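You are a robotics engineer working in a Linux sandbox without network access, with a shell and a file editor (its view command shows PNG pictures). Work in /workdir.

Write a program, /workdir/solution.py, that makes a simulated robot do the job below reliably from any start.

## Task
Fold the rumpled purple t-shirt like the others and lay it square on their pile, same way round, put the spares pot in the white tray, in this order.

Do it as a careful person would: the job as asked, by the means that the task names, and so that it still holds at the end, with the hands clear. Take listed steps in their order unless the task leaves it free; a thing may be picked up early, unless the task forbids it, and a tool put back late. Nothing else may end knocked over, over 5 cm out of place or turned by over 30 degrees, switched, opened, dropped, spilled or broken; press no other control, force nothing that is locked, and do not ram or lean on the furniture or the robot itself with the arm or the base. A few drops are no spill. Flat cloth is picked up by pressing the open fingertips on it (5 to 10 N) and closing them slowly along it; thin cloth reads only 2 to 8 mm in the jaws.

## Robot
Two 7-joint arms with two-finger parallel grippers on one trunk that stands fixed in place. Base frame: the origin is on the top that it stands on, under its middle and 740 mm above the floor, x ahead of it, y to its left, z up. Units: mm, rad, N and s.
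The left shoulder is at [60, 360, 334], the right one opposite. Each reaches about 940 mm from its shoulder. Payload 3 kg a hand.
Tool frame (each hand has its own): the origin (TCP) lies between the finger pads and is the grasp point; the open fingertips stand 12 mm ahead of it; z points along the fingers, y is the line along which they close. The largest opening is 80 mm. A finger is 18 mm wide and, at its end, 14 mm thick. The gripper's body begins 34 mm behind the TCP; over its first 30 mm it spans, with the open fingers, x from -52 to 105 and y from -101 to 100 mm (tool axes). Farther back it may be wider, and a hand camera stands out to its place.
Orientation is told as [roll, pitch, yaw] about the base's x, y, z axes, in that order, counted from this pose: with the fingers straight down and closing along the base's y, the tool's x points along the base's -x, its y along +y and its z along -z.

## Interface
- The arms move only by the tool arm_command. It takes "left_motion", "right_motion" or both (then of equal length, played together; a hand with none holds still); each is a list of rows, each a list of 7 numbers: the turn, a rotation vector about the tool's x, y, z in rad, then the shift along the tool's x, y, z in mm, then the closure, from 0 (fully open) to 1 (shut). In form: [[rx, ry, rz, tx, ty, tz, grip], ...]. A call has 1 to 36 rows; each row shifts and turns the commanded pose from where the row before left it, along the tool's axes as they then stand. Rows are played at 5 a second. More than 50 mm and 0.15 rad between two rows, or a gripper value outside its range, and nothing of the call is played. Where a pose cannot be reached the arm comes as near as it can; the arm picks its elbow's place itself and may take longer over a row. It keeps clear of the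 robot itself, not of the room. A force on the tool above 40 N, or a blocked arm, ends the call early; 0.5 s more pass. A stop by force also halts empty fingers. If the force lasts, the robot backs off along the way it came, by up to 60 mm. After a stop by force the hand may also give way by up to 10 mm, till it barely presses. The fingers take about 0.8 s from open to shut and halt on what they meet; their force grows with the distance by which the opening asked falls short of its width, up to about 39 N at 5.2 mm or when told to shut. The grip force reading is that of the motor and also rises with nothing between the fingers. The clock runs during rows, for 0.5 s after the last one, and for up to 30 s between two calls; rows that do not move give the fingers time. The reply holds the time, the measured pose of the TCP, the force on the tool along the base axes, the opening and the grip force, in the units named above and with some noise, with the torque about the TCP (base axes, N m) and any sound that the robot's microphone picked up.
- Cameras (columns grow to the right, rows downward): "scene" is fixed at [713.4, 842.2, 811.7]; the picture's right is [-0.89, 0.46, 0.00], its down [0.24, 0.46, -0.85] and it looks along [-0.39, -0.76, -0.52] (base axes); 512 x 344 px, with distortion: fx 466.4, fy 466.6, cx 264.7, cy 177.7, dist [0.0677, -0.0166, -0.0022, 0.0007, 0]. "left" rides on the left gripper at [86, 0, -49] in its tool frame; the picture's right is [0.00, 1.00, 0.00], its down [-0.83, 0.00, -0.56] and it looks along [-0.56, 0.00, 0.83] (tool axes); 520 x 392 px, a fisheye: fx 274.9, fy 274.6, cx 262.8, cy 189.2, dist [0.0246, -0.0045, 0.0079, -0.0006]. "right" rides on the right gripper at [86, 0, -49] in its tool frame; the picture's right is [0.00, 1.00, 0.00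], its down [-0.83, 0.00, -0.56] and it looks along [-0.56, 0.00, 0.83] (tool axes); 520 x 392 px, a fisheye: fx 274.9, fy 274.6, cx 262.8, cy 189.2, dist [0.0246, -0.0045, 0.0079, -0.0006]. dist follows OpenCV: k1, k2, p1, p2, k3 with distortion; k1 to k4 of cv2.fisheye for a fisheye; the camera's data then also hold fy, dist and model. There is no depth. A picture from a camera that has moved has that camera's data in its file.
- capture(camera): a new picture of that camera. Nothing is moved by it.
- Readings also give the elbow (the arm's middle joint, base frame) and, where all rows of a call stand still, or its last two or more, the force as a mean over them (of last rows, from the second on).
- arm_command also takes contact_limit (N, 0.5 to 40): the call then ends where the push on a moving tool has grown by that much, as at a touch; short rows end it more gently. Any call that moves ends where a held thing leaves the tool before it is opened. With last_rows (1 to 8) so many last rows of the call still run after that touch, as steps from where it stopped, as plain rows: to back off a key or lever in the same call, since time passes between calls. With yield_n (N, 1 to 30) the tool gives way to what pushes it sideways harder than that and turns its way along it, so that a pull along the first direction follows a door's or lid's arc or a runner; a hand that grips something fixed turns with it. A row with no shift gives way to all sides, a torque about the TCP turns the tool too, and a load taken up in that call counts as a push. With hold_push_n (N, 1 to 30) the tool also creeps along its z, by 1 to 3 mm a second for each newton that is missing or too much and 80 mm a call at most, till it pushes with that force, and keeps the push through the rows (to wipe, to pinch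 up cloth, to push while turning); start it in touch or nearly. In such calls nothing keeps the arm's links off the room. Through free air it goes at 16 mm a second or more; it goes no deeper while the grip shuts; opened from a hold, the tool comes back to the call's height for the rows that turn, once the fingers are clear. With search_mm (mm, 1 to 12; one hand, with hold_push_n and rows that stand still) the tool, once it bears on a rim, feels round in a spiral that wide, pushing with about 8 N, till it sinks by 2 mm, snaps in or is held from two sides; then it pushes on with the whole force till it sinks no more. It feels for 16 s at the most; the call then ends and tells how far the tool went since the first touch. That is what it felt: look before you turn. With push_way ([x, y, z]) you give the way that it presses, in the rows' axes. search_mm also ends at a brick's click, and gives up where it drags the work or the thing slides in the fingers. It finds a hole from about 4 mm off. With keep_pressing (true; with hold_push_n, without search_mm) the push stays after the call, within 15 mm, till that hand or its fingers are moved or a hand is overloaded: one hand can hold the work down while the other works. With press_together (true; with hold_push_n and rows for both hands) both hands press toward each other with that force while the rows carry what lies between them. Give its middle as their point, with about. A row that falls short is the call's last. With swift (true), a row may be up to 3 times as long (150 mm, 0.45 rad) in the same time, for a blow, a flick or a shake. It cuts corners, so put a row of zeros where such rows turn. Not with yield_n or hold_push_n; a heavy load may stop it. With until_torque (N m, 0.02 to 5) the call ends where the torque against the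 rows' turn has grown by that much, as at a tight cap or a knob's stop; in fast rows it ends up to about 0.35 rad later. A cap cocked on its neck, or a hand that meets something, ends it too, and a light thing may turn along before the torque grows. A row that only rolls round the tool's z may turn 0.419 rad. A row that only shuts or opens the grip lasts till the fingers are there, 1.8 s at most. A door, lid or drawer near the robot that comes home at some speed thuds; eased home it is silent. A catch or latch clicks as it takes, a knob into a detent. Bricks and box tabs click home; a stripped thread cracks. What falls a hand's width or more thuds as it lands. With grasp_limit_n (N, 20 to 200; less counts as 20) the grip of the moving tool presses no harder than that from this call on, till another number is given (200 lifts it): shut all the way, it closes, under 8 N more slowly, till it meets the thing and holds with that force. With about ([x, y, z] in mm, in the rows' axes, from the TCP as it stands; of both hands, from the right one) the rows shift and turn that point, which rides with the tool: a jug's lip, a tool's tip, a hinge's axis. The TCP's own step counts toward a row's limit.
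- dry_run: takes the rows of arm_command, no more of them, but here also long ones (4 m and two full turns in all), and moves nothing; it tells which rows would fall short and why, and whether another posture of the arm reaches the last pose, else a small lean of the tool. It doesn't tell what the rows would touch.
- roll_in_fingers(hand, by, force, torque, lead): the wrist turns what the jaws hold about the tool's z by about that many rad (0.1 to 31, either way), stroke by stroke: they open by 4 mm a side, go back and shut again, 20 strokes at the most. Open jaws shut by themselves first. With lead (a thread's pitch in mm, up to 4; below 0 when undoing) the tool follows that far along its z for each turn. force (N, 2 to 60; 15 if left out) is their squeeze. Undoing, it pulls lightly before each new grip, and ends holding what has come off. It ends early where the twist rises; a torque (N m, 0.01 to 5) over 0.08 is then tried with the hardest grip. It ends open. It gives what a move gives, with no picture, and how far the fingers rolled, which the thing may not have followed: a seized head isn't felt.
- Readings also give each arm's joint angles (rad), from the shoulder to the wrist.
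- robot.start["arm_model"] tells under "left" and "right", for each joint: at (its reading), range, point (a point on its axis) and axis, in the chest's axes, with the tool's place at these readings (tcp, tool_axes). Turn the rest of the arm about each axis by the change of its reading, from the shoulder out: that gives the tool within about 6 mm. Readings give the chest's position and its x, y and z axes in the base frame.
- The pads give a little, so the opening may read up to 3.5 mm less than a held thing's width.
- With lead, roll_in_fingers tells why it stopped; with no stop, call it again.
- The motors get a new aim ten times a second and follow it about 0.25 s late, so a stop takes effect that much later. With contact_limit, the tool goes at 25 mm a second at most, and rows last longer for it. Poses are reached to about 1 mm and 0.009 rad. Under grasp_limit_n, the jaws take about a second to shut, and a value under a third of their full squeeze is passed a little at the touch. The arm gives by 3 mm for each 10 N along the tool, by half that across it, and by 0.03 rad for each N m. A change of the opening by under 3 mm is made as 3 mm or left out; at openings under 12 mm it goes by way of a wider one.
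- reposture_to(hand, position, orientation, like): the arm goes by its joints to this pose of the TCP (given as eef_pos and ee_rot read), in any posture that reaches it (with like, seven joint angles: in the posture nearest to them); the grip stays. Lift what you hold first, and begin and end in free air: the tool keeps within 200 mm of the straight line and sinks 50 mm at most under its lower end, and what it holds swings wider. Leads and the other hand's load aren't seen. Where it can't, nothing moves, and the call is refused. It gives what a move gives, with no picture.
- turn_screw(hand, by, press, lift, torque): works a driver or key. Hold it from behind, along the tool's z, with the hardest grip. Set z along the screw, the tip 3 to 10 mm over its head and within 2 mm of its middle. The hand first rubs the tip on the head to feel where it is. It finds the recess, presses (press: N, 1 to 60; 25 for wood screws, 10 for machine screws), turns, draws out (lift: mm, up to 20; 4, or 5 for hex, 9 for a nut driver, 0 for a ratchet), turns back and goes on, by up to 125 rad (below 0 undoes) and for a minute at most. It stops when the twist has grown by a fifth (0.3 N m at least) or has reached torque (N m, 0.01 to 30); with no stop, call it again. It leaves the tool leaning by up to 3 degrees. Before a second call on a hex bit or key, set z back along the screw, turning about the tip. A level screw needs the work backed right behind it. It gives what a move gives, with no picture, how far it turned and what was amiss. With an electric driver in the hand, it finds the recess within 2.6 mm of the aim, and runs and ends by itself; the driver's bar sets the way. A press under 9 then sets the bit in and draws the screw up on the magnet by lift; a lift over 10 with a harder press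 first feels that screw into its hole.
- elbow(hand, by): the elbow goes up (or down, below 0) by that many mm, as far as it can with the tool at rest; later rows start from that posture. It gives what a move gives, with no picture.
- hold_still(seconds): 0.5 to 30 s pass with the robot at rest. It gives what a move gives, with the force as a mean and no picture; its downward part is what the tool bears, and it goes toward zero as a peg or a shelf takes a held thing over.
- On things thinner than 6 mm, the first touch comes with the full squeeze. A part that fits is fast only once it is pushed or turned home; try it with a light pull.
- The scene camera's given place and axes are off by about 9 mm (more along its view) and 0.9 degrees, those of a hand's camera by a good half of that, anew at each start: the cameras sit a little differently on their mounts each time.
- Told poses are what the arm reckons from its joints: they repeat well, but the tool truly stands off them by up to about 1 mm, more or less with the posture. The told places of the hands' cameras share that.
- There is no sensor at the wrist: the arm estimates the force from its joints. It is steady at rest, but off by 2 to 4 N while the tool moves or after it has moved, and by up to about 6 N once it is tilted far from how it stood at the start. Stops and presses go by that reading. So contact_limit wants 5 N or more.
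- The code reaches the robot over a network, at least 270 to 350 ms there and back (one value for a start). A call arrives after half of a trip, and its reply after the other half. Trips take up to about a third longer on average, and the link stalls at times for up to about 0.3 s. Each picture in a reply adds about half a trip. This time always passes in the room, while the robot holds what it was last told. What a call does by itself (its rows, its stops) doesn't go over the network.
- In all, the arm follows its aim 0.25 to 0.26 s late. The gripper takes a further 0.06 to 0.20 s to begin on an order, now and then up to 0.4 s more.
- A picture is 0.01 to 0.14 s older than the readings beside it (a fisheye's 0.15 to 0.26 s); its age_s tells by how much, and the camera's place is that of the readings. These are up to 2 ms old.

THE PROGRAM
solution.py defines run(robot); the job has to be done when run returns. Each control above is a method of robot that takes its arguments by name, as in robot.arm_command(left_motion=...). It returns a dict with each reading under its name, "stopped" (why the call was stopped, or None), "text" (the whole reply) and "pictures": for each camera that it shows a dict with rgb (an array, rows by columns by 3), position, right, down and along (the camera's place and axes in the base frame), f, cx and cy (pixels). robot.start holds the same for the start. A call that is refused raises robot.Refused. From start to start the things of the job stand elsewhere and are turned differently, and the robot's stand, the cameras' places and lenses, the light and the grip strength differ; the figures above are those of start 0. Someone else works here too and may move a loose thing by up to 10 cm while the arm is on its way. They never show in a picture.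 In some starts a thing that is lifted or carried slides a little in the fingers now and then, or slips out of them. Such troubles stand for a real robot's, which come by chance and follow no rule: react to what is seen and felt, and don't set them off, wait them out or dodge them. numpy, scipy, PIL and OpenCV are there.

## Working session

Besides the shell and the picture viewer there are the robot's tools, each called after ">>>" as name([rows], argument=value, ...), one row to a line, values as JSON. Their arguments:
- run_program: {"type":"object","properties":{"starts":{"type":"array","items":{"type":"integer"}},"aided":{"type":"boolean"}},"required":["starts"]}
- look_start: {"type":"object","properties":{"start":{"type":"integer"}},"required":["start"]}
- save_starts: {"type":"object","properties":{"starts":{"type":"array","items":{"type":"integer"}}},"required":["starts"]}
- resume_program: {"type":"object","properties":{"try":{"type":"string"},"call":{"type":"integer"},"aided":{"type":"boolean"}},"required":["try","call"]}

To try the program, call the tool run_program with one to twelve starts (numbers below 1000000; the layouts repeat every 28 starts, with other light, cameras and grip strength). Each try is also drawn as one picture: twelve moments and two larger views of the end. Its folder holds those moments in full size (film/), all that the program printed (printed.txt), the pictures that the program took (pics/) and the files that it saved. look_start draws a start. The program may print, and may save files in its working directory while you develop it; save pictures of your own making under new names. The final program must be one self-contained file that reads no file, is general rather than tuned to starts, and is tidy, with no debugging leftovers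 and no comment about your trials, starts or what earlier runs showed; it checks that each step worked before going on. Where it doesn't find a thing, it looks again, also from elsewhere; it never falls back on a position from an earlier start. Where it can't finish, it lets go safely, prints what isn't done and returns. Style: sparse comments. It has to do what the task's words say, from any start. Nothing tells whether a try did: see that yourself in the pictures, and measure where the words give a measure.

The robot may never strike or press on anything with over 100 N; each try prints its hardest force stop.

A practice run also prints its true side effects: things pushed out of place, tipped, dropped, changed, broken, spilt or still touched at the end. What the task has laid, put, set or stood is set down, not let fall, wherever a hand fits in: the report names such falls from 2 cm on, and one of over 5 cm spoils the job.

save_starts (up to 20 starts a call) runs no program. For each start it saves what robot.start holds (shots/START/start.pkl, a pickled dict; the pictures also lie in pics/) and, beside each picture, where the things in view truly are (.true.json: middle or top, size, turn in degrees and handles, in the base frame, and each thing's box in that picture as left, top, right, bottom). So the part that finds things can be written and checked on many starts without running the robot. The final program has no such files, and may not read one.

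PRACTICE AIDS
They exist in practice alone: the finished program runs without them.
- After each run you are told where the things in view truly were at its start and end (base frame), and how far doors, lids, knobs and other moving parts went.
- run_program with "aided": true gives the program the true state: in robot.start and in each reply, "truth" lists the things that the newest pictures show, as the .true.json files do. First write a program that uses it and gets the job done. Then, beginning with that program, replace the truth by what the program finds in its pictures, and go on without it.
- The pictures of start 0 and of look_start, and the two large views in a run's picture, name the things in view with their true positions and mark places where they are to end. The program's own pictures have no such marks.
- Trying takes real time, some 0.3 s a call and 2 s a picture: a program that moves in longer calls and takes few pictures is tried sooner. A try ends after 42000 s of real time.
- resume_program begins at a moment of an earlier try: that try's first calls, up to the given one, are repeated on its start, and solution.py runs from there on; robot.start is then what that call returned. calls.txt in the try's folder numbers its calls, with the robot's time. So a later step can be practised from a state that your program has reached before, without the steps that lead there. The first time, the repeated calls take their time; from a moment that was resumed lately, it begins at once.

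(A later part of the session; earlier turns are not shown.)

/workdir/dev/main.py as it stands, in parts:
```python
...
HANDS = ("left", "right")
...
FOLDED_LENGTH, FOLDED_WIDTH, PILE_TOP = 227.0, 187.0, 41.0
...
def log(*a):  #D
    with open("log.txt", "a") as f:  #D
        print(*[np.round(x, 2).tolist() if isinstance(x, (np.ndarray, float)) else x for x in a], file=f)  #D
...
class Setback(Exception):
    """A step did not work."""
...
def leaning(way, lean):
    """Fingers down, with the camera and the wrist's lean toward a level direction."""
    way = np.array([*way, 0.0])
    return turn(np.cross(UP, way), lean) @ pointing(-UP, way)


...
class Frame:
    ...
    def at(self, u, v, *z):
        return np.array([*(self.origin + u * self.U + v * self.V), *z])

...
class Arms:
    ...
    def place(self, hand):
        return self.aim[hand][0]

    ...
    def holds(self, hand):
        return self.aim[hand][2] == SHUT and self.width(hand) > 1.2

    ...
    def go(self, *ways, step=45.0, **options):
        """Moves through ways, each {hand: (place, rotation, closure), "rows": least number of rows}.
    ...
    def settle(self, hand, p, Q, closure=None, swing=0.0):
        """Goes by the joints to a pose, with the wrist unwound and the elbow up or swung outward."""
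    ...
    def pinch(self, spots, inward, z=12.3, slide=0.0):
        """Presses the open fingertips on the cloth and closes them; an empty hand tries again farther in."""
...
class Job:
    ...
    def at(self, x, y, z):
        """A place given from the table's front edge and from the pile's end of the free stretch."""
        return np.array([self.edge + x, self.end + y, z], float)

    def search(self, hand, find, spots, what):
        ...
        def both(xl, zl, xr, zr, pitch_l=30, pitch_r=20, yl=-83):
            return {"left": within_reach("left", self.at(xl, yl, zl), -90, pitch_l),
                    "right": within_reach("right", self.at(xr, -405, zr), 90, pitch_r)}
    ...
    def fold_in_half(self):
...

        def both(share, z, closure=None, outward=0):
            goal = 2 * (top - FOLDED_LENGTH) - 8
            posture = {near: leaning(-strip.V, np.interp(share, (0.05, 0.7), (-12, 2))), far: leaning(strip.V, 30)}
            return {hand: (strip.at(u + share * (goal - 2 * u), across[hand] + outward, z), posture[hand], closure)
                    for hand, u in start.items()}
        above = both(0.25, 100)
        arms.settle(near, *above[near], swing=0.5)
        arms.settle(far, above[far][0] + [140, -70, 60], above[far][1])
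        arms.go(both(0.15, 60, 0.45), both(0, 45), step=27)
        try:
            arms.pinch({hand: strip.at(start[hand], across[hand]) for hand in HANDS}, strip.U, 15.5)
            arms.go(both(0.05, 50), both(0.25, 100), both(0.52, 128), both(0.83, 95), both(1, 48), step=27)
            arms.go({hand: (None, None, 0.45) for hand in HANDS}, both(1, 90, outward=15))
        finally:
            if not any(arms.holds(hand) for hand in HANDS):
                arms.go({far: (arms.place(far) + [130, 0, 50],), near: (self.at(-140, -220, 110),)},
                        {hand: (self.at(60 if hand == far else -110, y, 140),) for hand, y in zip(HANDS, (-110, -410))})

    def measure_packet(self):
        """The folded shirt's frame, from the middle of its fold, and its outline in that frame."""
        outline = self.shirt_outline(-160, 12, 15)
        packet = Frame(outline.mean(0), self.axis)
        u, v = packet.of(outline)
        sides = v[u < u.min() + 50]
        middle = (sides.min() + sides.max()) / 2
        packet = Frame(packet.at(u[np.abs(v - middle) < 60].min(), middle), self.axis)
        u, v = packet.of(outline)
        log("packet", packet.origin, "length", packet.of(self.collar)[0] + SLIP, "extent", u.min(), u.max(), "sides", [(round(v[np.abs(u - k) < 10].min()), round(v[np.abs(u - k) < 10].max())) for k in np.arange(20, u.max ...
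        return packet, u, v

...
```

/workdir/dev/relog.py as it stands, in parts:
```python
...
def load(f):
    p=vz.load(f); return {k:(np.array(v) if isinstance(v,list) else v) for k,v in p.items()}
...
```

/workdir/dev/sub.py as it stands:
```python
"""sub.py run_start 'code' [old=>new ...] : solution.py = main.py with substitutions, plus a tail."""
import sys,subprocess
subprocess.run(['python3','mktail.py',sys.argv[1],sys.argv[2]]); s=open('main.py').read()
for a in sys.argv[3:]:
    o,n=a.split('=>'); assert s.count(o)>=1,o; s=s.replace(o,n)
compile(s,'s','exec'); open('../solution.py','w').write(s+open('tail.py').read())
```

```bash
cd /workdir && ls runs/110_start235/pics | grep png | tail -14 | tr '\n' ' '; echo; ls runs/110_start237/pics | grep png | tail -10| tr '\n' ' '; python3 - <<'E'
from PIL import Image, ImageDraw
import glob
def sheet(files,out,cols=4):
    ims=[Image.open(f).convert('RGB').resize((390,294)) for f in files]
    W=Image.new('RGB',(390*cols,294*((len(ims)+cols-1)//cols)))
    for i,(im,f) in enumerate(zip(ims,files)):
        ImageDraw.Draw(im).text((4,4),f.split('/')[1]+' '+f.split('/')[-1],fill=(255,0,0)); W.paste(im,(390*(i%cols),294*(i//cols)))
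    W.save(out)
sheet(sorted(glob.glob('runs/110_start235/pics/*.png'))[-12:],'/tmp/a.png')
E
```

```text
118_right.png 120_right.png 122_right.png 127_right.png 129_right.png 137_right.png 139_right.png 141_right.png 146_right.png 148_right.png 152_right.png 158_right.png 160_right.png 162_right.png 
115_left.png 117_right.png 120_right.png 122_right.png 139_right.png 142_right.png 150_right.png 155_right.png 157_right.png 160_right.png 
```

View /tmp/a.png

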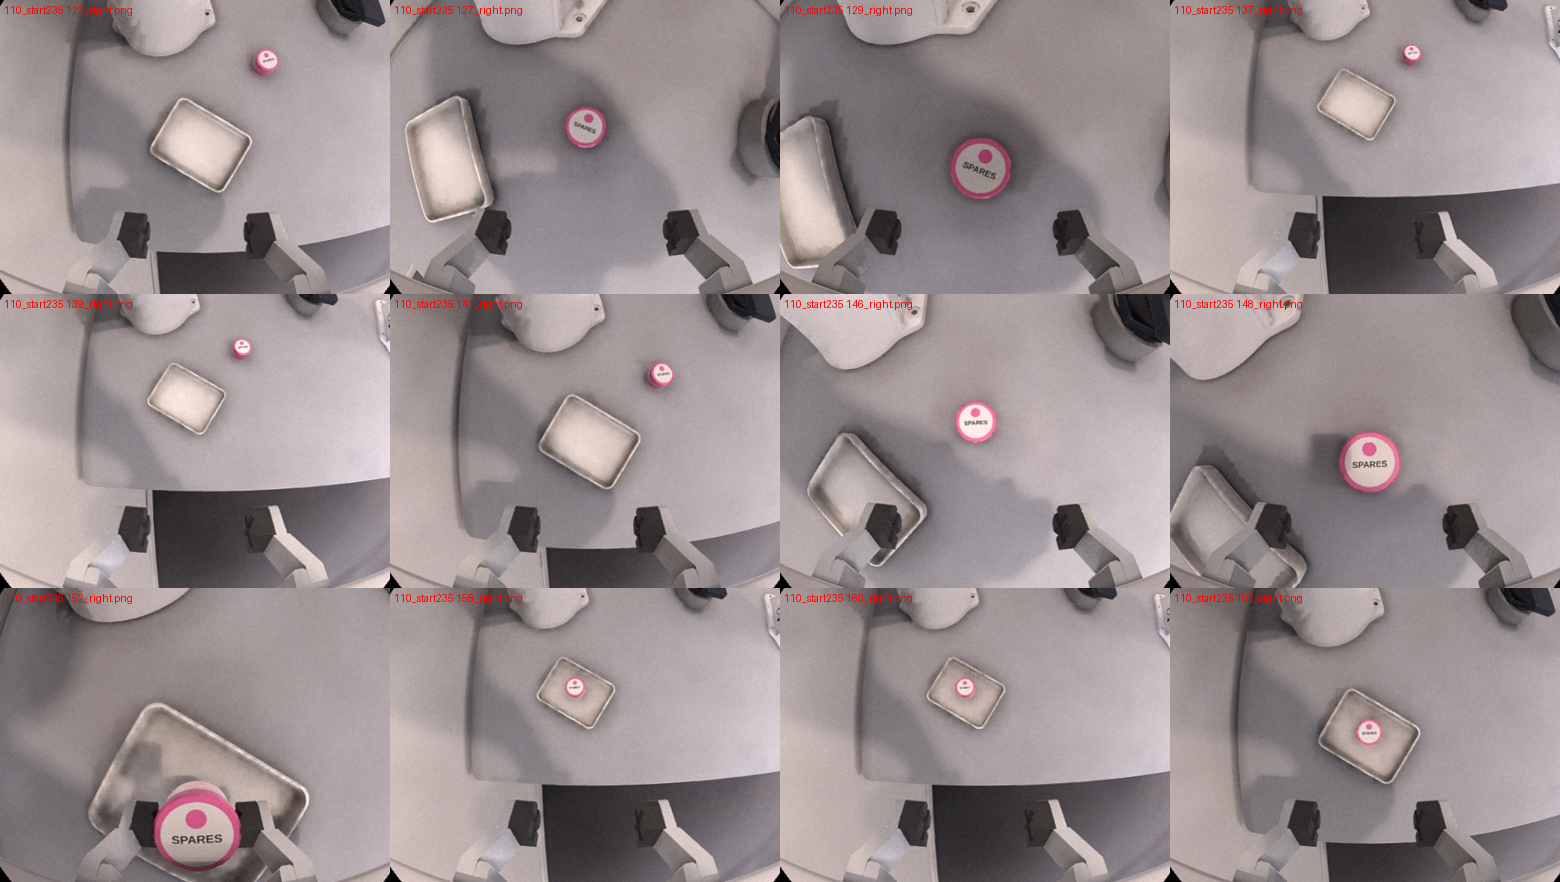

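View /workdir/runs/111_start236/film/11_160s.png

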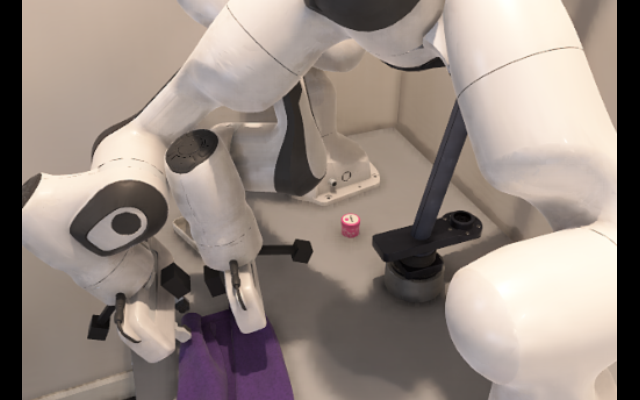

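```bash
cd /workdir/dev && python3 sub.py 110_start236 'job.fold_in_half()' '        arms.go(both(0.15, 60, 0.45), both(0, 45), step=27)=>        base = dict(across)
        for nl, fl, gap in ((-12, 30, 0), (-9, 30, 0), (-6, 30, 0), (-3, 30, 0), (0, 30, 0), (4, 30, 0), (-12, 33, 0), (-12, 36, 0), (-12, 30, 6), (-12, 30, 12), (-6, 30, -10), (-3, 30, -10), (0, 30, -10), (0, 30, -20), (4, 30, -20), (-6, 33, -10)):
            LEAN[:] = nl, fl
            across[far] = base[far] + gap
            path = arms.path([both(*a) for a in ((0.15, 60), (0, 45), (0, 16), (0.05, 50), (0.25, 100), (0.52, 128), (0.83, 95), (1, 48), (1, 90))], 27)
            r = arms.robot.dry_run(**{h + "_motion": rows_between([arms.aim[h]] + [at[h] for at in path]) for h in HANDS})
            log("CAND", nl, fl, gap, len(path), r["text"][:500].replace("\n", " | "))
        return' '(0.05, 0.7), (-12, 2))), far: leaning(strip.V, 30)}=>(0.05, 0.7), (LEAN[0], 2))), far: leaning(strip.V, LEAN[1])}' 'AJAR, SHUT = 0.4, 1.0=>AJAR, SHUT, LEAN = 0.4, 1.0, [-12, 30]'; grep -n LEAN ../solution.py
```

```text
28:AJAR, SHUT, LEAN = 0.4, 1.0, [-12, 30]
899:            posture = {near: leaning(-strip.V, np.interp(share, (0.05, 0.7), (LEAN[0], 2))), far: leaning(strip.V, LEAN[1])}
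907:            LEAN[:] = nl, fl
```

>>> resume_program(try="110_start236", call=58)

```text
start 236: the program ran to its end; ended at 160 s after 21 calls; force stops 0; side effects: none; picture: runs/112_start236/film.png
truly, at the start (base frame, mm): purple t-shirt middle [284.0, 91.0, 22.0], its own corners (two of the hem, then the upper outer ends) [[339.0, 96.0, 3.0], [278.0, 87.0, 2.0], [273.0, 161.0, 1.0], [287.0, -32.0, 2.0]], the middle of its top edge [229.0, 73.0, 2.0], 22% lying open; spares pot middle [48.0, -167.0, 17.0], turned -101.0 degrees; order tray top [300.0, -258.0, 4.0], turned 111.0 degrees; white tray middle [300.0, -258.0, 11.0], turned 111.0 degrees
truly, at the end (base frame, mm): purple t-shirt middle [356.0, 171.0, 10.0], its own corners (two of the hem, then the upper outer ends) [[349.0, -25.0, 13.0], [311.0, -60.0, 12.0], [427.0, 263.0, 12.0], [431.0, 246.0, 43.0]], the middle of its top edge [363.0, 361.0, 2.0], 44% lying open; spares pot middle [48.0, -167.0, 17.0], turned -101.0 degrees; order tray top [300.0, -258.0, 4.0], turned 111.0 degrees; white tray middle [300.0, -258.0, 11.0], turned 111.0 degrees; folded purple t-shirt middle [265.0, 481.0, 10.0], turned 89.0 degrees; folded purple t-shirt middle [275.0, 485.0, 31.0], turned 91.0 degrees
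```

```bash
cd /workdir; grep CAND runs/112_start236/log.txt | cut -c1-420
```

```text
CAND -12 30 0 32 every row is in reach
CAND -9 30 0 32 every row is in reach
CAND -6 30 0 32 every row is in reach
CAND -3 30 0 32 every row is in reach
CAND 0 30 0 32 every row is in reach
CAND 4 30 0 32 every row is in reach
CAND -12 33 0 32 every row is in reach
CAND -12 36 0 32 every row is in reach
CAND -12 30 6 32 every row is in reach
CAND -12 30 12 32 every row is in reach
CAND -6 30 -10 32 every row is in reach
CAND -3 30 -10 32 every row is in reach
CAND 0 30 -10 32 every row is in reach
CAND 0 30 -20 33 every row is in reach
CAND 4 30 -20 33 every row is in reach
CAND -6 33 -10 32 every row is in reach
```

View /workdir/runs/111_start236/pics/080_left.png

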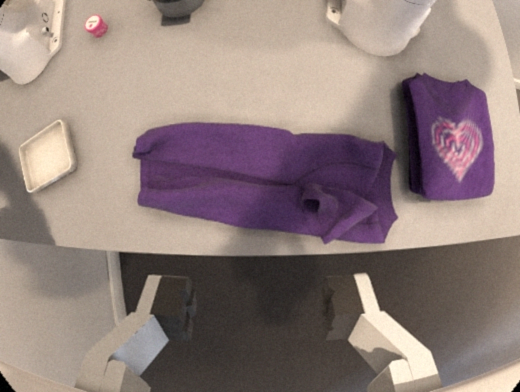

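```bash
cd /workdir/dev && python3 sub.py 110_start236 'job.fold_in_half()' '        above = both(0.25, 100)=>        base = dict(across)
        for nl, fl, gap in ((-6, 30, 0), (0, 30, 0), (-12, 35, 0), (0, 30, -15), (-12, 30, 10)):
            LEAN[:] = nl, fl
            across[far] = base[far] + gap
            above = both(0.25, 100)
            log("CAND", nl, fl, gap)
            try:
                arms.settle(near, *above[near], swing=0.5)
                arms.settle(far, above[far][0] + [140, -70, 60], above[far][1])
                arms.go(both(0.15, 60, 0.45), both(0, 45), step=27)
                arms.go(both(0, 36), both(0.05, 50), both(0.25, 100), both(0.52, 128), both(0.83, 105), both(1, 90), step=27)
                log("CAND ok")
            except Setback as e:
                log("CAND failed", e)
            arms.go({far: (arms.place(far) + [130, 0, 50],), near: (self.at(-140, -220, 130),)},
                    {hand: (self.at(60 if hand == far else -110, y, 140),) for hand, y in zip(HANDS, (-110, -410))})
            arms.settle("right", self.at(-21, -660, 220), tool(20, 10))
            arms.settle("left", *overhead(self.at(-111, -223, 430)))
        return' '(0.05, 0.7), (-12, 2))), far: leaning(strip.V, 30)}=>(0.05, 0.7), (LEAN[0], 2))), far: leaning(strip.V, LEAN[1])}' 'AJAR, SHUT = 0.4, 1.0=>AJAR, SHUT, LEAN = 0.4, 1.0, [-12, 30]'
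```

```text
(no output)
```

>>> resume_program(try="110_start236", call=58)

```text
start 236: the program ran to its end; ended at 299 s after 43 calls; force stops 0; side effects: none; picture: runs/113_start236/film.png
truly, at the start (base frame, mm): purple t-shirt middle [284.0, 91.0, 22.0], its own corners (two of the hem, then the upper outer ends) [[339.0, 96.0, 3.0], [278.0, 87.0, 2.0], [273.0, 161.0, 1.0], [287.0, -32.0, 2.0]], the middle of its top edge [229.0, 73.0, 2.0], 22% lying open; spares pot middle [48.0, -167.0, 17.0], turned -101.0 degrees; order tray top [300.0, -258.0, 4.0], turned 111.0 degrees; white tray middle [300.0, -258.0, 11.0], turned 111.0 degrees
truly, at the end (base frame, mm): purple t-shirt middle [356.0, 171.0, 10.0], its own corners (two of the hem, then the upper outer ends) [[349.0, -26.0, 14.0], [310.0, -60.0, 12.0], [427.0, 263.0, 12.0], [431.0, 246.0, 43.0]], the middle of its top edge [363.0, 361.0, 2.0], 44% lying open; spares pot middle [48.0, -167.0, 17.0], turned -101.0 degrees; order tray top [300.0, -258.0, 4.0], turned 111.0 degrees; white tray middle [300.0, -258.0, 11.0], turned 111.0 degrees
```

```bash
cd /workdir; cat runs/113_start236/log.txt | cut -c1-260
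```

```text
survey edge 472.0 pile [279.31, 483.69] [1.0, 0.03] side 386.69 end 371.69 pot None mount {'left': [2.83366420788384, 2.5960835072262376, 1.5919473555250807, 0.0011284655278670681, -0.0024327449465734244, -0.006539798471460535], 'right': [3.2287132011738837, 3
  l settle t=144.5 [405.0, 148.7, 341.5] q [0.3, -0.1, 0.1, 2.1, 0.2, 1.7, 0.4] dev 0.12 None
  l n=1 t=145.6 [405.1, 148.8, 341.3] off [0.2, 0.11, 0.01] w 46.2 F [0.5, 0.0, 0.2] q [0.3, -0.1, 0.1, 2.1, 0.2, 1.7, 0.4]
   look left []
strip [328.45, -5.51] 82.03 hem -58.37 -59.91 top 386.85 sides [(-58, 68), (-73, 73), (-78, 75), (-81, 80), (-77, 77), (-86, 88), (-85, 81)]
hem grips {'right': np.float64(-49.38600693590395), 'left': np.float64(60.427713231833664)} {'left': np.float64(-25.74319836394421), 'right': np.float64(-37.04591303118157)}
CAND -6 30 0
  r settle t=149.3 [287.7, 60.7, 99.6] q [0.6, 0.3, 0.5, 2.5, -0.2, 0.5, 1.3] dev 0.02 None
  l settle t=154.5 [537.3, -20.2, 160.1] q [0.5, 0.7, 0.1, 1.5, 0.2, 1.4, -2.7] dev 0.07 None
  l n=10 t=158.3 [385.0, -40.0, 44.4] off [0.27, -0.62, -0.6] w 43.2 F [-0.4, 0.4, 2.4] q [1.2, 0.7, -0.5, 2.0, 0.7, 1.1, -2.9]
  r n=10 t=158.3 [274.2, -35.6, 45.2] off [-0.21, -0.25, 0.2] w 42.9 F [-1.1, 0.6, 0.4] q [0.4, 0.3, 0.5, 2.7, -0.2, 0.2, 1.2]
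  l n=18 t=162.9 [435.1, 320.5, 89.8] off [0.04, 0.2, -0.2] w 43.2 F [-0.7, -0.6, 2.4] q [1.0, 0.4, -0.8, 2.4, 0.3, 1.0, -3.4]
  r n=18 t=162.9 [327.5, 346.2, 89.8] off [-0.37, -0.52, -0.2] w 42.9 F [-1.4, -1.0, 0.3] q [1.0, 1.0, 0.3, 1.2, -0.4, 1.0, 1.5]
CAND ok
  l n=10 t=165.7 [531.9, 261.5, 139.1] off [-0.1, -0.19, -0.9] w 43.2 F [-0.4, 1.0, 1.1] q [0.9, 0.5, -0.8, 2.0, 0.3, 1.3, -3.3]
  r n=10 t=165.7 [362.3, -38.6, 139.9] off [0.3, -0.29, -0.1] w 42.9 F [-1.2, 0.6, 0.2] q [0.4, 0.0, 0.4, 2.6, -0.1, 0.5, 1.0]
  r settle t=168.4 [450.7, -288.2, 220.0] q [0.2, -0.2, 0.0, 2.6, 0.0, 0.9, -0.2] dev 0.02 None
  l settle t=174.5 [405.1, 148.5, 341.2] q [0.4, -0.1, -0.0, 2.1, 0.2, 1.7, 0.4] dev 0.01 None
  l n=1 t=175.8 [405.1, 148.5, 341.3] off [0.2, -0.19, 0.01] w 48.3 F [0.0, -0.2, 0.2] q [0.4, -0.1, -0.0, 2.1, 0.2, 1.7, 0.4]
CAND 0 30 0
  r settle t=179.1 [287.5, 60.1, 99.6] q [0.6, 0.3, 0.5, 2.5, -0.3, 0.4, 1.5] dev 0.02 None
  l settle t=184.3 [537.1, -20.0, 160.1] q [0.5, 0.7, 0.1, 1.5, 0.2, 1.4, -2.7] dev 0.07 None
  l n=10 t=187.2 [384.8, -39.9, 44.7] off [0.07, -0.52, -0.3] w 45.4 F [0.4, 0.5, 2.1] q [0.7, 0.6, 0.1, 2.0, 0.3, 1.0, -2.7]
  r n=10 t=187.2 [274.4, -35.2, 45.6] off [-0.01, 0.15, 0.6] w 42.9 F [-1.0, 1.3, 0.5] q [0.6, 0.3, 0.3, 2.7, -0.5, 0.2, 1.5]
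  l n=18 t=192.4 [435.5, 319.3, 90.6] off [0.44, -1.0, 0.6] w 45.4 F [0.1, -0.2, 1.7] q [0.3, 0.3, -0.2, 2.4, 0.0, 1.0, -3.2]
  r n=18 t=192.4 [328.1, 346.5, 90.0] off [0.23, -0.22, 0.0] w 42.9 F [-2.1, -1.6, 1.3] q [1.0, 1.0, 0.4, 1.2, -0.4, 1.0, 1.6]
CAND ok
  l n=10 t=196.1 [531.3, 261.8, 139.6] off [-0.7, 0.11, -0.4] w 45.4 F [0.3, 1.0, 1.4] q [0.3, 0.4, -0.1, 2.0, 0.1, 1.2, -3.1]
  r n=10 t=196.1 [362.5, -38.2, 140.5] off [0.5, 0.11, 0.5] w 42.9 F [-1.1, -0.3, -0.3] q [0.3, 0.1, 0.5, 2.6, -0.1, 0.5, 1.1]
  r settle t=198.8 [450.8, -288.6, 220.1] q [0.2, -0.2, 0.0, 2.6, 0.0, 0.9, -0.2] dev 0.01 None
  l settle t=204.6 [405.3, 148.5, 340.9] q [0.5, -0.1, -0.0, 2.1, 0.2, 1.7, 0.4] dev 0.03 None
  l n=1 t=206.1 [405.5, 149.4, 340.9] off [0.6, 0.71, -0.39] w 48.3 F [-0.4, 0.5, 1.3] q [0.5, -0.1, -0.0, 2.1, 0.2, 1.7, 0.4]
CAND -12 35 0
  r settle t=209.1 [287.7, 60.2, 100.2] q [0.6, 0.3, 0.5, 2.4, -0.0, 0.5, 1.2] dev 0.03 None
  l settle t=214.3 [537.3, -18.9, 159.7] q [0.5, 0.7, 0.1, 1.4, 0.2, 1.6, -2.7] dev 0.06 None
  l n=10 t=218.1 [385.4, -39.2, 44.4] off [0.67, 0.18, -0.6] w 45.4 F [-0.9, -0.6, 2.3] q [1.3, 0.8, -0.6, 1.9, 0.8, 1.3, -3.0]
  r n=10 t=218.1 [274.2, -35.5, 45.5] off [-0.21, -0.15, 0.5] w 42.9 F [-1.9, 1.0, 0.1] q [0.4, 0.3, 0.5, 2.7, 0.1, 0.3, 0.9]
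  l n=18 t=223.3 [434.4, 319.7, 89.7] off [-0.66, -0.6, -0.3] w 45.4 F [-0.3, -0.4, 2.0] q [1.1, 0.5, -0.9, 2.3, 0.4, 1.2, -3.5]
  r n=18 t=223.3 [328.3, 346.4, 90.2] off [0.43, -0.32, 0.2] w 42.9 F [-1.5, 0.0, 0.2] q [1.0, 1.0, 0.3, 1.2, -0.3, 1.0, 1.5]
CAND ok
  l n=10 t=226.2 [531.4, 261.2, 140.1] off [-0.6, -0.49, 0.1] w 45.4 F [0.5, -0.4, 2.1] q [1.0, 0.6, -0.8, 1.9, 0.4, 1.4, -3.4]
  r n=10 t=226.2 [361.9, -38.7, 140.1] off [-0.1, -0.39, 0.1] w 42.9 F [-0.5, 0.4, -0.1] q [0.5, 0.0, 0.3, 2.6, -0.1, 0.5, 1.0]
  r settle t=229.0 [451.1, -288.5, 220.0] q [0.2, -0.2, -0.0, 2.6, 0.0, 0.9, -0.2] dev 0.02 None
  l settle t=235.2 [405.0, 148.2, 341.3] q [0.4, -0.1, -0.0, 2.1, 0.2, 1.7, 0.4] dev 0.02 None
  l n=1 t=236.9 [405.0, 148.1, 341.3] off [0.1, -0.59, 0.01] w 48.3 F [0.9, 0.2, 1.1] q [0.4, -0.1, -0.0, 2.1, 0.2, 1.7, 0.4]
CAND 0 30 -15
  r settle t=240.2 [287.7, 60.3, 99.7] q [0.5, 0.3, 0.5, 2.5, -0.3, 0.5, 1.5] dev 0.02 None
  l settle t=245.5 [522.1, -17.5, 160.1] q [0.5, 0.6, 0.1, 1.6, 0.2, 1.4, -2.7] dev 0.08 None
  l n=10 t=249.1 [370.1, -38.0, 44.4] off [0.23, -0.7, -0.6] w 45.4 F [-0.5, -0.8, 2.2] q [1.2, 0.6, -0.4, 2.0, 0.7, 1.1, -2.9]
  r n=10 t=249.1 [274.1, -36.0, 45.2] off [-0.31, -0.65, 0.2] w 42.9 F [-1.7, 0.5, 0.8] q [0.5, 0.3, 0.3, 2.7, -0.5, 0.2, 1.5]
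  l n=18 t=253.9 [420.7, 321.6, 90.4] off [0.5, -0.78, 0.4] w 45.4 F [-0.8, -0.7, 2.4] q [1.1, 0.4, -0.9, 2.5, 0.3, 1.0, -3.4]
  r n=18 t=253.9 [327.7, 347.1, 89.8] off [-0.17, 0.38, -0.2] w 42.9 F [-1.4, -0.9, 0.2] q [0.9, 1.0, 0.4, 1.2, -0.4, 1.0, 1.6]
CAND ok
  l n=10 t=257.5 [532.2, 262.2, 139.5] off [0.2, 0.51, -0.5] w 45.4 F [-0.3, 0.4, 1.8] q [1.0, 0.6, -0.8, 2.0, 0.4, 1.3, -3.4]
  r n=10 t=257.5 [362.3, -38.1, 140.3] off [0.3, 0.21, 0.3] w 42.9 F [-1.4, 0.7, 0.0] q [0.3, 0.1, 0.5, 2.6, -0.1, 0.5, 1.0]
  r settle t=260.2 [450.7, -288.7, 219.6] q [0.1, -0.2, 0.0, 2.6, 0.0, 0.9, -0.2] dev 0.02 None
  l settle t=266.4 [404.7, 149.4, 341.0] q [0.4, -0.1, -0.0, 2.1, 0.2, 1.7, 0.4] dev 0.02 None
  l n=1 t=267.9 [404.8, 149.4, 341.0] off [-0.1, 0.71, -0.29] w 48.3 F [0.8, -0.7, 1.1] q [0.4, -0.1, -0.0, 2.1, 0.2, 1.7, 0.4]
CAND -12 30 10
  r settle t=270.8 [287.5, 60.0, 100.0] q [0.6, 0.3, 0.5, 2.4, -0.0, 0.5, 1.2] dev 0.03 None
  l settle t=276.2 [547.1, -20.3, 160.3] q [0.6, 0.7, 0.0, 1.5, 0.2, 1.5, -2.8] dev 0.01 None
  l n=10 t=280.1 [394.6, -40.3, 44.9] off [-0.03, 0.46, -0.1] w 45.4 F [-0.8, -1.0, 1.8] q [1.4, 0.8, -0.6, 1.9, 0.8, 1.2, -3.0]
  r n=10 t=280.1 [274.2, -35.4, 44.7] off [-0.21, -0.05, -0.3] w 42.9 F [-1.4, 0.3, 0.4] q [0.4, 0.3, 0.5, 2.7, 0.1, 0.3, 0.9]
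  l n=18 t=285.3 [445.0, 317.4, 90.0] off [0.04, -1.52, 0.0] w 45.4 F [-0.8, -0.8, 1.2] q [1.1, 0.5, -1.0, 2.4, 0.4, 1.1, -3.5]
  r n=18 t=285.3 [327.7, 346.9, 90.1] off [-0.17, 0.18, 0.1] w 42.9 F [-2.2, -0.6, 2.6] q [1.0, 1.0, 0.3, 1.2, -0.3, 1.0, 1.5]
CAND ok
  l n=10 t=288.3 [531.6, 260.7, 139.8] off [-0.4, -0.99, -0.2] w 45.4 F [0.3, 0.7, 1.7] q [1.0, 0.6, -0.9, 2.0, 0.4, 1.3, -3.4]
  r n=10 t=288.3 [362.8, -38.7, 140.6] off [0.8, -0.39, 0.6] w 42.9 F [-1.5, -0.5, -0.5] q [0.5, 0.0, 0.3, 2.6, -0.1, 0.5, 1.0]
  r settle t=291.1 [451.3, -288.7, 219.5] q [0.2, -0.2, -0.0, 2.6, 0.0, 0.9, -0.2] dev 0.04 None
  l settle t=298.0 [405.3, 149.1, 341.0] q [0.4, -0.1, -0.0, 2.1, 0.2, 1.7, 0.4] dev 0.0 None
  l n=1 t=299.0 [405.2, 149.1, 340.9] off [0.3, 0.41, -0.39] w 48.3 F [0.4, -0.2, 1.8] q [0.4, -0.1, -0.0, 2.1, 0.2, 1.7, 0.4]
```

```bash
cd /workdir; python3 - <<'E'
import glob,re
out=[]
for f in sorted(glob.glob('runs/*/log.txt')):
    n=int(f.split('/')[1][:3])
    if n<60: continue
    t=open(f).read()
    m=re.search(r"strip (\[.*?\]) .*\nhem grips \{'(\w+)': np.float64\((.*?)\), '(\w+)': np.float64\((.*?)\)\}",t)
    if m:
        i=m.end(); seg=t[i:i+1500]
        q=re.findall(r"  ([lr]) n=\d+ .*? (\[.*?\]) off .* q (\[.*?\])",seg)[:2]
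        out.append((round(float(m[5])-float(m[3])),f.split('/')[1],m[2],m[1],q,'meet' in seg))
for o in sorted(out)[:30]: print(o)
print(len(out))
E
cat dev/relog.py | head -50; python3 -c "
import pickle,glob
s=pickle.load(open(glob.glob('/workdir/shots/*/start.pkl')[0],'rb')); print(s['arm_model']['right']['range'])"
```

```text
(109, '111_start236', 'right', '[328.68, -5.29]', [('l', '[388.2, -11.1, 52.1]', '[1.6, 0.8, -0.9, 2.0, 0.9, 1.3, -3.1]'), ('r', '[279.9, -7.5, 52.4]', '[0.4, 0.3, 0.5, 2.6, 0.0, 0.4, 1.0]')], True)
(110, '110_start236', 'right', '[328.17, -4.75]', [], False)
(110, '112_start236', 'right', '[328.72, -5.82]', [], False)
(110, '113_start236', 'right', '[328.45, -5.51]', [('l', '[385.0, -40.0, 44.4]', '[1.2, 0.7, -0.5, 2.0, 0.7, 1.1, -2.9]'), ('r', '[274.2, -35.6, 45.2]', '[0.4, 0.3, 0.5, 2.7, -0.2, 0.2, 1.2]')], False)
(114, '087_start175', 'left', '[321.13, -311.21]', [('l', '[271.6, -339.9, 45.4]', '[1.3, 1.0, -0.1, 1.2, 0.3, 1.0, 0.9]'), ('r', '[384.9, -354.7, 45.0]', '[-0.0, 0.3, 0.0, 2.6, 0.1, 0.8, -3.1]')], True)
(117, '070_start128', 'right', '[324.34, -5.85]', [('l', '[388.6, -44.4, 44.7]', '[1.5, 0.8, -0.8, 1.9, 0.9, 1.3, -3.1]'), ('r', '[270.5, -40.4, 45.3]', '[0.4, 0.3, 0.5, 2.7, 0.1, 0.3, 0.9]')], False)
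(119, '069_start116', 'left', '[327.42, -296.85]', [('l', '[271.2, -327.2, 44.4]', '[0.9, 1.0, 0.5, 1.3, -0.2, 1.0, 1.2]'), ('r', '[389.2, -343.0, 44.2]', '[0.0, 0.3, -0.0, 2.6, 0.1, 0.8, -3.1]')], False)
(120, '069_start112', 'right', '[323.63, 2.59]', [('l', '[390.5, -51.8, 44.8]', '[1.2, 0.7, -0.4, 1.9, 0.6, 1.1, -2.9]'), ('r', '[272.4, -30.6, 44.9]', '[0.4, 0.3, 0.5, 2.7, 0.1, 0.3, 0.9]')], False)
(121, '068_start103', 'left', '[330.06, -299.63]', [('l', '[272.4, -332.1, 43.9]', '[0.9, 1.0, 0.4, 1.3, -0.2, 1.0, 1.2]'), ('r', '[390.9, -346.4, 45.0]', '[-0.0, 0.3, 0.0, 2.6, 0.1, 0.8, -3.1]')], False)
(121, '069_start109', 'right', '[323.31, -2.26]', [('l', '[391.6, -46.0, 44.9]', '[1.3, 0.7, -0.5, 1.9, 0.7, 1.2, -2.9]'), ('r', '[271.2, -33.1, 45.1]', '[0.4, 0.3, 0.5, 2.7, 0.1, 0.3, 0.9]')], False)
(121, '073_start164', 'left', '[329.78, -304.7]', [('l', '[270.9, -332.9, 45.0]', '[0.9, 1.0, 0.4, 1.3, -0.2, 1.0, 1.2]'), ('r', '[392.5, -342.8, 45.4]', '[0.0, 0.3, 0.0, 2.6, 0.1, 0.8, -3.1]')], False)
(121, '073_start169', 'right', '[327.22, 3.21]', [('l', '[391.4, -47.9, 45.0]', '[1.2, 0.7, -0.5, 1.9, 0.7, 1.1, -2.9]'), ('r', '[271.7, -31.1, 44.8]', '[0.4, 0.3, 0.5, 2.7, 0.1, 0.3, 1.0]')], False)
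(122, '068_start101', 'right', '[349.03, -10.48]', [('l', '[413.0, -50.6, 44.2]', '[1.2, 0.7, -0.5, 1.9, 0.7, 1.2, -2.9]'), ('r', '[290.7, -37.9, 45.5]', '[0.4, 0.3, 0.5, 2.6, 0.1, 0.4, 0.8]')], False)
(122, '073_start159', 'left', '[334.42, -310.17]', [('l', '[271.3, -344.3, 45.2]', '[0.9, 1.1, 0.4, 1.2, -0.2, 1.0, 1.2]'), ('r', '[393.5, -347.4, 45.6]', '[-0.0, 0.3, 0.0, 2.6, 0.1, 0.8, -3.1]')], False)
(122, '084_start147', 'left', '[328.26, -300.89]', [('l', '[271.2, -333.0, 44.8]', '[0.9, 1.0, 0.4, 1.3, -0.2, 1.0, 1.2]'), ('r', '[392.0, -347.5, 45.0]', '[0.0, 0.3, 0.0, 2.6, 0.1, 0.8, -3.1]')], False)
(122, '084_start154', 'left', '[328.68, -299.96]', [('l', '[270.2, -331.2, 44.9]', '[0.9, 1.0, 0.4, 1.3, -0.2, 1.0, 1.2]'), ('r', '[392.6, -342.0, 45.2]', '[-0.0, 0.3, 0.0, 2.6, 0.1, 0.8, -3.1]')], False)
(123, '069_start108', 'left', '[328.58, -303.8]', [('l', '[271.4, -332.0, 45.1]', '[0.9, 1.0, 0.4, 1.3, -0.2, 1.0, 1.2]'), ('r', '[393.7, -339.4, 45.5]', '[0.0, 0.3, -0.0, 2.6, 0.1, 0.8, -3.1]')], False)
(123, '094_start207', 'right', '[329.41, -4.7]', [('l', '[393.2, -46.3, 45.1]', '[1.3, 0.7, -0.6, 1.9, 0.8, 1.2, -3.0]'), ('r', '[270.3, -37.3, 44.9]', '[0.4, 0.3, 0.5, 2.7, 0.1, 0.3, 0.9]')], False)
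(123, '094_start210', 'left', '[328.25, -306.02]', [('l', '[271.2, -340.0, 45.2]', '[0.9, 1.1, 0.4, 1.2, -0.2, 1.0, 1.2]'), ('r', '[393.6, -350.2, 45.3]', '[0.0, 0.3, -0.0, 2.6, 0.1, 0.8, -3.1]')], False)
(124, '068_start100', 'right', '[360.05, -5.0]', [('l', '[425.1, -39.2, 45.1]', '[-0.2, 1.1, 1.0, 1.9, -0.6, 1.1, -2.0]'), ('r', '[301.0, -45.2, 44.7]', '[0.3, 0.3, 0.5, 2.6, 0.0, 0.4, 0.8]')], False)
(124, '068_start106', 'left', '[330.49, -303.25]', [('l', '[270.8, -334.0, 45.0]', '[0.9, 1.0, 0.4, 1.3, -0.2, 1.0, 1.2]'), ('r', '[392.9, -348.6, 45.2]', '[0.0, 0.3, -0.0, 2.6, 0.1, 0.8, -3.1]')], False)
(124, '069_start119', 'left', '[331.36, -303.18]', [('l', '[271.5, -333.0, 45.0]', '[0.9, 1.0, 0.4, 1.3, -0.2, 1.0, 1.2]'), ('r', '[395.1, -350.8, 44.6]', '[-0.0, 0.3, 0.0, 2.6, 0.1, 0.8, -3.1]')], False)
(124, '087_start178', 'right', '[329.15, -2.58]', [('l', '[394.1, -52.2, 44.8]', '[1.1, 0.7, -0.4, 1.9, 0.6, 1.1, -2.9]'), ('r', '[271.4, -33.5, 44.6]', '[0.4, 0.3, 0.5, 2.7, 0.1, 0.3, 0.9]')], False)
(125, '070_start121', 'right', '[331.38, -6.8]', [('l', '[395.6, -50.1, 45.3]', '[1.3, 0.7, -0.5, 1.9, 0.7, 1.2, -3.0]'), ('r', '[271.3, -37.0, 44.9]', '[0.4, 0.3, 0.5, 2.7, 0.1, 0.3, 0.9]')], False)
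(125, '070_start122', 'right', '[333.38, -2.79]', [('l', '[395.9, -42.8, 44.5]', '[1.4, 0.7, -0.6, 1.9, 0.8, 1.2, -3.0]'), ('r', '[270.8, -40.5, 45.1]', '[0.4, 0.3, 0.5, 2.7, 0.1, 0.3, 0.9]')], False)
(125, '087_start172', 'left', '[330.77, -296.59]', [('l', '[270.7, -329.6, 45.1]', '[0.9, 1.0, 0.4, 1.3, -0.2, 1.0, 1.2]'), ('r', '[395.4, -348.2, 44.7]', '[0.0, 0.3, 0.0, 2.5, 0.1, 0.8, -3.1]')], False)
(126, '068_start105', 'right', '[336.11, 8.22]', [('l', '[400.3, -36.6, 45.2]', '[1.1, 0.7, -0.4, 1.9, 0.6, 1.1, -2.9]'), ('r', '[274.2, -26.1, 45.0]', '[0.4, 0.3, 0.5, 2.6, 0.1, 0.3, 0.9]')], False)
(126, '068_start107', 'right', '[343.48, 5.18]', [('l', '[406.4, -31.7, 44.8]', '[1.3, 0.7, -0.6, 1.9, 0.8, 1.2, -2.9]'), ('r', '[280.1, -31.9, 45.1]', '[0.4, 0.3, 0.5, 2.6, 0.0, 0.3, 0.9]')], False)
(126, '068_start96', 'right', '[339.5, -6.06]', [('l', '[400.6, -52.9, 44.7]', '[1.3, 0.8, -0.6, 1.9, 0.8, 1.2, -2.9]'), ('r', '[274.0, -45.6, 45.0]', '[0.4, 0.3, 0.5, 2.7, 0.1, 0.3, 0.8]')], False)
(126, '068_start98', 'left', '[367.41, -313.99]', [('l', '[310.6, -348.8, 45.7]', '[0.9, 1.1, 0.4, 1.1, -0.2, 1.1, 1.3]'), ('r', '[437.1, -342.0, 45.1]', '[0.0, 0.4, 0.0, 2.4, 0.0, 0.9, -3.1]')], False)
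100
"""relog.py run_start : rebuilds the survey and strip lines of a log from a try's pictures."""
import sys,glob,types,os,numpy as np
sys.path.insert(0,'/workdir/dev'); import vz
M=types.ModuleType('m'); exec(open('/workdir/dev/main.py').read(),M.__dict__)
d='/workdir/runs/'+sys.argv[1]; os.chdir(d)
def load(f):
    p=vz.load(f); return {k:(np.array(v) if isinstance(v,list) else v) for k,v in p.items()}
F={h:sorted(glob.glob(d+'/pics/*_%s.png'%h))[1:] for h in M.HANDS}
class A:
    mount={h:np.zeros(6) for h in M.HANDS}
    def go(s,*a,**k): pass
    settle=pinch=go
    def holds(s,h): return True
    def place(s,h): return np.zeros(3)
    def look(s,h): return M.remounted(load(F[h].pop(0)),s.mount[h])
j=M.Job.__new__(M.Job); j.arms=A(); j.pile=j.heart=None
j.survey(); F['left']=[d+'/pics/%s_left.png'%sys.argv[2]]; j.fold_in_half(); print(open('log.txt').read())
[[-2.86234, 2.86234], [-1.72788, 1.72788], [-2.86234, 2.86234], [0.10472, 3.03687], [-2.86234, 2.86234], [-0.57596, 3.12414], [-3.64774, 2.07694]]
```

```bash
cd /workdir/dev && python3 - <<'E'
s=open('main.py').read()
i=s.index('        def both(share, z, closure=None, outward=0):'); j=s.index('    def measure_packet')
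print(s[i-700:j])
new='''        def both(share, z, closure=None, outward=0):
            goal = 2 * (top - FOLDED_LENGTH) - 8
            posture = {near: leaning(-strip.V, np.interp(share, (0.05, 0.7), (lean, 2))), far: leaning(strip.V, 30)}
            return {hand: (strip.at(u + share * (goal - 2 * u), across[hand] + outward, z), posture[hand], closure)
                    for hand, u in start.items()}

        def withdraw():
            arms.go({far: (arms.place(far) + [130, 0, 50],), near: (self.at(-140, -220, 110),)},
                    {hand: (self.at(60 if hand == far else -110, y, 140),) for hand, y in zip(HANDS, (-110, -410))})
        first = np.interp(across[far] - across[near], (102, 122), (-2, -12))  # a narrow hem needs the wrists apart
        for lean in (first, first + 8):
            above = both(0.25, 100)
            arms.settle(near, *above[near], swing=0.5)
            arms.settle(far, above[far][0] + [140, -70, 60], above[far][1])
            with suppress(Blocked):
                arms.go(both(0.15, 60, 0.45), both(0, 45), step=27)
                break
            withdraw()
        else:
            raise Setback("the hands could not get at the hem")
        try:
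            arms.pinch({hand: strip.at(start[hand], across[hand]) for hand in HANDS}, strip.U, 15.5)
            arms.go(both(0.05, 50), both(0.25, 100), both(0.52, 128), both(0.83, 95), both(1, 48), step=27)
            arms.go({hand: (None, None, 0.45) for hand in HANDS}, both(1, 90, outward=15))
        finally:
            if not any(arms.holds(hand) for hand in HANDS):
                withdraw()

'''
open('main.py','w').write(s[:i]+new+s[j:])
E
python3 sub.py 110_start236 'job.fold_in_half()
job.lay_on_pile()
job.check_pile()' '(102, 122), (-2, -12))=>(102, 122), (-12, -12))'
```

```text
235:
            raise Setback("the shirt's sides are not folded in")
        self.axis, self.collar = strip.U, strip.at(top, 0)
        far, near = sorted(HANDS, key=lambda hand: norm(SHOULDER[hand][:2] - strip.at(top / 2, 0)))
        sides = v[(u > hem + 12) & (u < hem + 40)]
        across = {near: sides.min() + np.interp(np.ptp(sides), (146, 154), (12, 20)), far: sides.max() - 15}
        across[near] += np.clip(SHOULDER[far][0] + 210 - strip.at(hem, across[near])[0], 0, 18)
        across[far] += np.clip(across[near] + 130 - across[far], 0, 7)
        start = {hand: max(u[np.abs(v - across[hand]) < 6].min() + 15, hem + 7) for hand in HANDS}
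        log("hem grips", across, start)  #D

        def both(share, z, closure=None, outward=0):
            goal = 2 * (top - FOLDED_LENGTH) - 8
            posture = {near: leaning(-strip.V, np.interp(share, (0.05, 0.7), (-12, 2))), far: leaning(strip.V, 30)}
            return {hand: (strip.at(u + share * (goal - 2 * u), across[hand] + outward, z), posture[hand], closure)
                    for hand, u in start.items()}
        above = both(0.25, 100)
        arms.settle(near, *above[near], swing=0.5)
        arms.settle(far, above[far][0] + [140, -70, 60], above[far][1])
        arms.go(both(0.15, 60, 0.45), both(0, 45), step=27)
        try:
            arms.pinch({hand: strip.at(start[hand], across[hand]) for hand in HANDS}, strip.U, 15.5)
            arms.go(both(0.05, 50), both(0.25, 100), both(0.52, 128), both(0.83, 95), both(1, 48), step=27)
            arms.go({hand: (None, None, 0.45) for hand in HANDS}, both(1, 90, outward=15))
        finally:
            if not any(arms.holds(hand) for hand in HANDS):
                arms.go({far: (arms.place(far) + [130, 0, 50],), near: (self.at(-140, -220, 110),)},
                        {hand: (self.at(60 if hand == far else -110, y, 140),) for hand, y in zip(HANDS, (-110, -410))})
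```

>>> resume_program(try="110_start236", call=58)

```text
start 236: the program ran to its end; ended at 163 s after 10 calls; force stops 0; side effects: none; picture: runs/114_start236/film.png
truly, at the start (base frame, mm): purple t-shirt middle [284.0, 91.0, 22.0], its own corners (two of the hem, then the upper outer ends) [[339.0, 96.0, 3.0], [278.0, 87.0, 2.0], [273.0, 161.0, 1.0], [287.0, -32.0, 2.0]], the middle of its top edge [229.0, 73.0, 2.0], 22% lying open; spares pot middle [48.0, -167.0, 17.0], turned -101.0 degrees; order tray top [300.0, -258.0, 4.0], turned 111.0 degrees; white tray middle [300.0, -258.0, 11.0], turned 111.0 degrees
truly, at the end (base frame, mm): purple t-shirt middle [356.0, 171.0, 10.0], its own corners (two of the hem, then the upper outer ends) [[349.0, -25.0, 13.0], [311.0, -60.0, 12.0], [427.0, 263.0, 12.0], [431.0, 246.0, 43.0]], the middle of its top edge [363.0, 361.0, 2.0], 44% lying open; spares pot middle [48.0, -167.0, 17.0], turned -101.0 degrees; order tray top [300.0, -258.0, 4.0], turned 111.0 degrees; white tray middle [300.0, -258.0, 11.0], turned 111.0 degrees; folded purple t-shirt middle [265.0, 481.0, 10.0], turned 89.0 degrees; folded purple t-shirt middle [275.0, 485.0, 31.0], turned 91.0 degrees
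```

```bash
cd /workdir; cat runs/114_start236/log.txt | cut -c1-330 | tail -n +5
```

```text
strip [328.72, -5.82] 82.19 hem -58.07 -59.6 top 386.31 sides [(-58, 68), (-73, 72), (-78, 75), (-81, 79), (-77, 78), (-86, 88), (-84, 82)]
hem grips {'right': np.float64(-49.74007588180273), 'left': np.float64(59.887609360047904)} {'left': np.float64(-25.760829601072857), 'right': np.float64(-36.65743660625576)}
  r settle t=149.1 [287.5, 59.8, 99.8] q [0.5, 0.3, 0.5, 2.4, -0.0, 0.5, 1.2] dev 0.02 None
  l settle t=154.3 [536.7, -20.1, 159.8] q [0.6, 0.7, 0.1, 1.5, 0.2, 1.4, -2.7] dev 0.06 None
  l n=10 t=158.2 [386.4, -21.6, 49.4] off [1.86, 17.88, 4.4] w 43.2 F [0.3, 1.0, 2.4] q [1.5, 0.8, -0.8, 2.0, 0.8, 1.2, -3.1]
  r n=10 t=158.2 [279.2, -0.0, 54.4] off [4.75, 35.37, 9.4] w 42.9 F [-0.5, 1.1, 0.0] q [0.5, 0.3, 0.5, 2.6, 0.0, 0.4, 1.0]
   TEXT out of reach ['right hand out of reach, approached as far as the arm can: row 9 (row 9: the arm would meet the other arm; short by 17.0 mm and 0.017 rad)']
  l n=3 t=159.3 [385.8, -27.3, 48.0] off [1.26, 12.18, 3.0] w 43.2 F [-0.3, 0.9, 3.0] q [1.5, 0.8, -0.8, 2.0, 0.8, 1.2, -3.1]
  r n=3 t=159.3 [279.3, -2.5, 53.7] off [4.85, 32.87, 8.7] w 42.9 F [-1.2, 0.3, 0.6] q [0.4, 0.3, 0.5, 2.6, 0.0, 0.4, 1.0]
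   TEXT out of reach ['right hand out of reach, approached as far as the arm can: row 1 (row 1: the arm would meet the other arm; short by 9.0 mm and 0.0 rad)']
  l n=3 t=160.4 [385.6, -30.8, 47.1] off [1.06, 8.68, 2.1] w 43.2 F [-0.5, 1.0, 2.4] q [1.5, 0.8, -0.7, 2.0, 0.9, 1.2, -3.1]
  r n=3 t=160.4 [278.6, -4.9, 52.8] off [4.15, 30.47, 7.8] w 42.9 F [-1.6, 0.9, 0.5] q [0.4, 0.3, 0.5, 2.6, 0.0, 0.4, 1.0]
   TEXT out of reach ['right hand out of reach, approached as far as the arm can: row 1 (row 1: the arm would meet the other arm; short by 8.0 mm and 0.0 rad)']
  l n=3 t=161.4 [385.5, -31.7, 47.4] off [0.96, 7.78, 2.4] w 43.2 F [-1.0, 0.2, 3.1] q [1.5, 0.8, -0.7, 2.0, 0.9, 1.2, -3.1]
  r n=3 t=161.4 [278.3, -7.8, 52.5] off [3.85, 27.57, 7.5] w 42.9 F [-1.6, 0.8, 0.5] q [0.4, 0.3, 0.5, 2.6, 0.0, 0.3, 1.0]
   TEXT out of reach ['right hand out of reach, approached as far as the arm can: row 1 (row 1: the arm would meet the other arm; short by 7.0 mm and 0.0 rad)']
  l n=11 t=163.1 [482.0, -32.1, 83.8] off [-50.0, -293.79, -56.2] w 43.2 F [0.1, -1.4, 2.1] q [1.2, 0.8, -0.6, 1.7, 0.7, 1.4, -3.0]
  r n=11 t=163.1 [317.1, 107.9, 93.9] off [-44.9, 146.21, -46.1] w 42.9 F [-1.7, 0.5, 0.3] q [0.6, 0.4, 0.5, 2.2, -0.0, 0.6, 1.2]
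   TEXT stopped in row 5 (left hand): the arm was blocked (arm near the other arm); the commanded pose is now the measured one ['stops so far: 1', 'stopped in row 5 (left hand): the arm was blocked (arm near the other arm); the commanded pose is now the measured one']
Traceback (most recent call last):
  File "solution.py", line 1190, in run
    job.fold_in_half()
    ~~~~~~~~~~~~~~~~^^
  File "solution.py", line 914, in fold_in_half
    withdraw()
    ~~~~~~~~^^
  File "solution.py", line 904, in withdraw
    arms.go({far: (arms.place(far) + [130, 0, 50],), near: (self.at(-140, -220, 110),)},
    ~~~~~~~^^^^^^^^^^^^^^^^^^^^^^^^^^^^^^^^^^^^^^^^^^^^^^^^^^^^^^^^^^^^^^^^^^^^^^^^^^^^^
  File "solution.py", line 547, in go
    raise Blocked(f"a move ended early ({ended})")
<run_path>.Blocked: a move ended early (stopped in row 5 (left hand): the arm was blocked (arm near the other arm); the commanded pose is now the measured one)
```

```bash
cd /workdir/dev && python3 - <<'E'
s=open('main.py').read()
o='''            arms.go({far: (arms.place(far) + [130, 0, 50],), near: (self.at(-140, -220, 110),)},
'''
n='''            clear = self.at(-140, min(arms.place(near)[1] - self.end, -220), 110)
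            arms.go({far: (arms.place(far) + [130, 0, 50],), near: (clear,)},
'''
assert s.count(o)==1
open('main.py','w').write(s.replace(o,n))
E
python3 sub.py 110_start236 'job.fold_in_half()
job.lay_on_pile()
job.check_pile()' '(102, 122), (-2, -12))=>(102, 122), (-12, -12))'
```

```text
(no output)
```

>>> resume_program(try="110_start236", call=58)

```text
start 236: the program ran to its end; ended at 244 s after 40 calls; force stops 0; side effects: none; picture: runs/115_start236/film.png
truly, at the start (base frame, mm): purple t-shirt middle [284.0, 91.0, 22.0], its own corners (two of the hem, then the upper outer ends) [[339.0, 96.0, 3.0], [278.0, 87.0, 2.0], [273.0, 161.0, 1.0], [287.0, -32.0, 2.0]], the middle of its top edge [229.0, 73.0, 2.0], 22% lying open; spares pot middle [48.0, -167.0, 17.0], turned -101.0 degrees; order tray top [300.0, -258.0, 4.0], turned 111.0 degrees; white tray middle [300.0, -258.0, 11.0], turned 111.0 degrees
truly, at the end (base frame, mm): purple t-shirt middle [279.0, 484.0, 58.0], its own corners (two of the hem, then the upper outer ends) [[211.0, 462.0, 45.0], [177.0, 524.0, 44.0], [236.0, 432.0, 75.0], [259.0, 416.0, 58.0]], the middle of its top edge [173.0, 502.0, 44.0], 24% lying open; spares pot middle [48.0, -167.0, 17.0], turned -101.0 degrees; order tray top [300.0, -258.0, 4.0], turned 111.0 degrees; folded purple t-shirt middle [275.0, 485.0, 31.0], turned 91.0 degrees; folded purple t-shirt middle [265.0, 481.0, 10.0], turned 89.0 degrees; white tray middle [300.0, -258.0, 11.0], turned 111.0 degrees
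```

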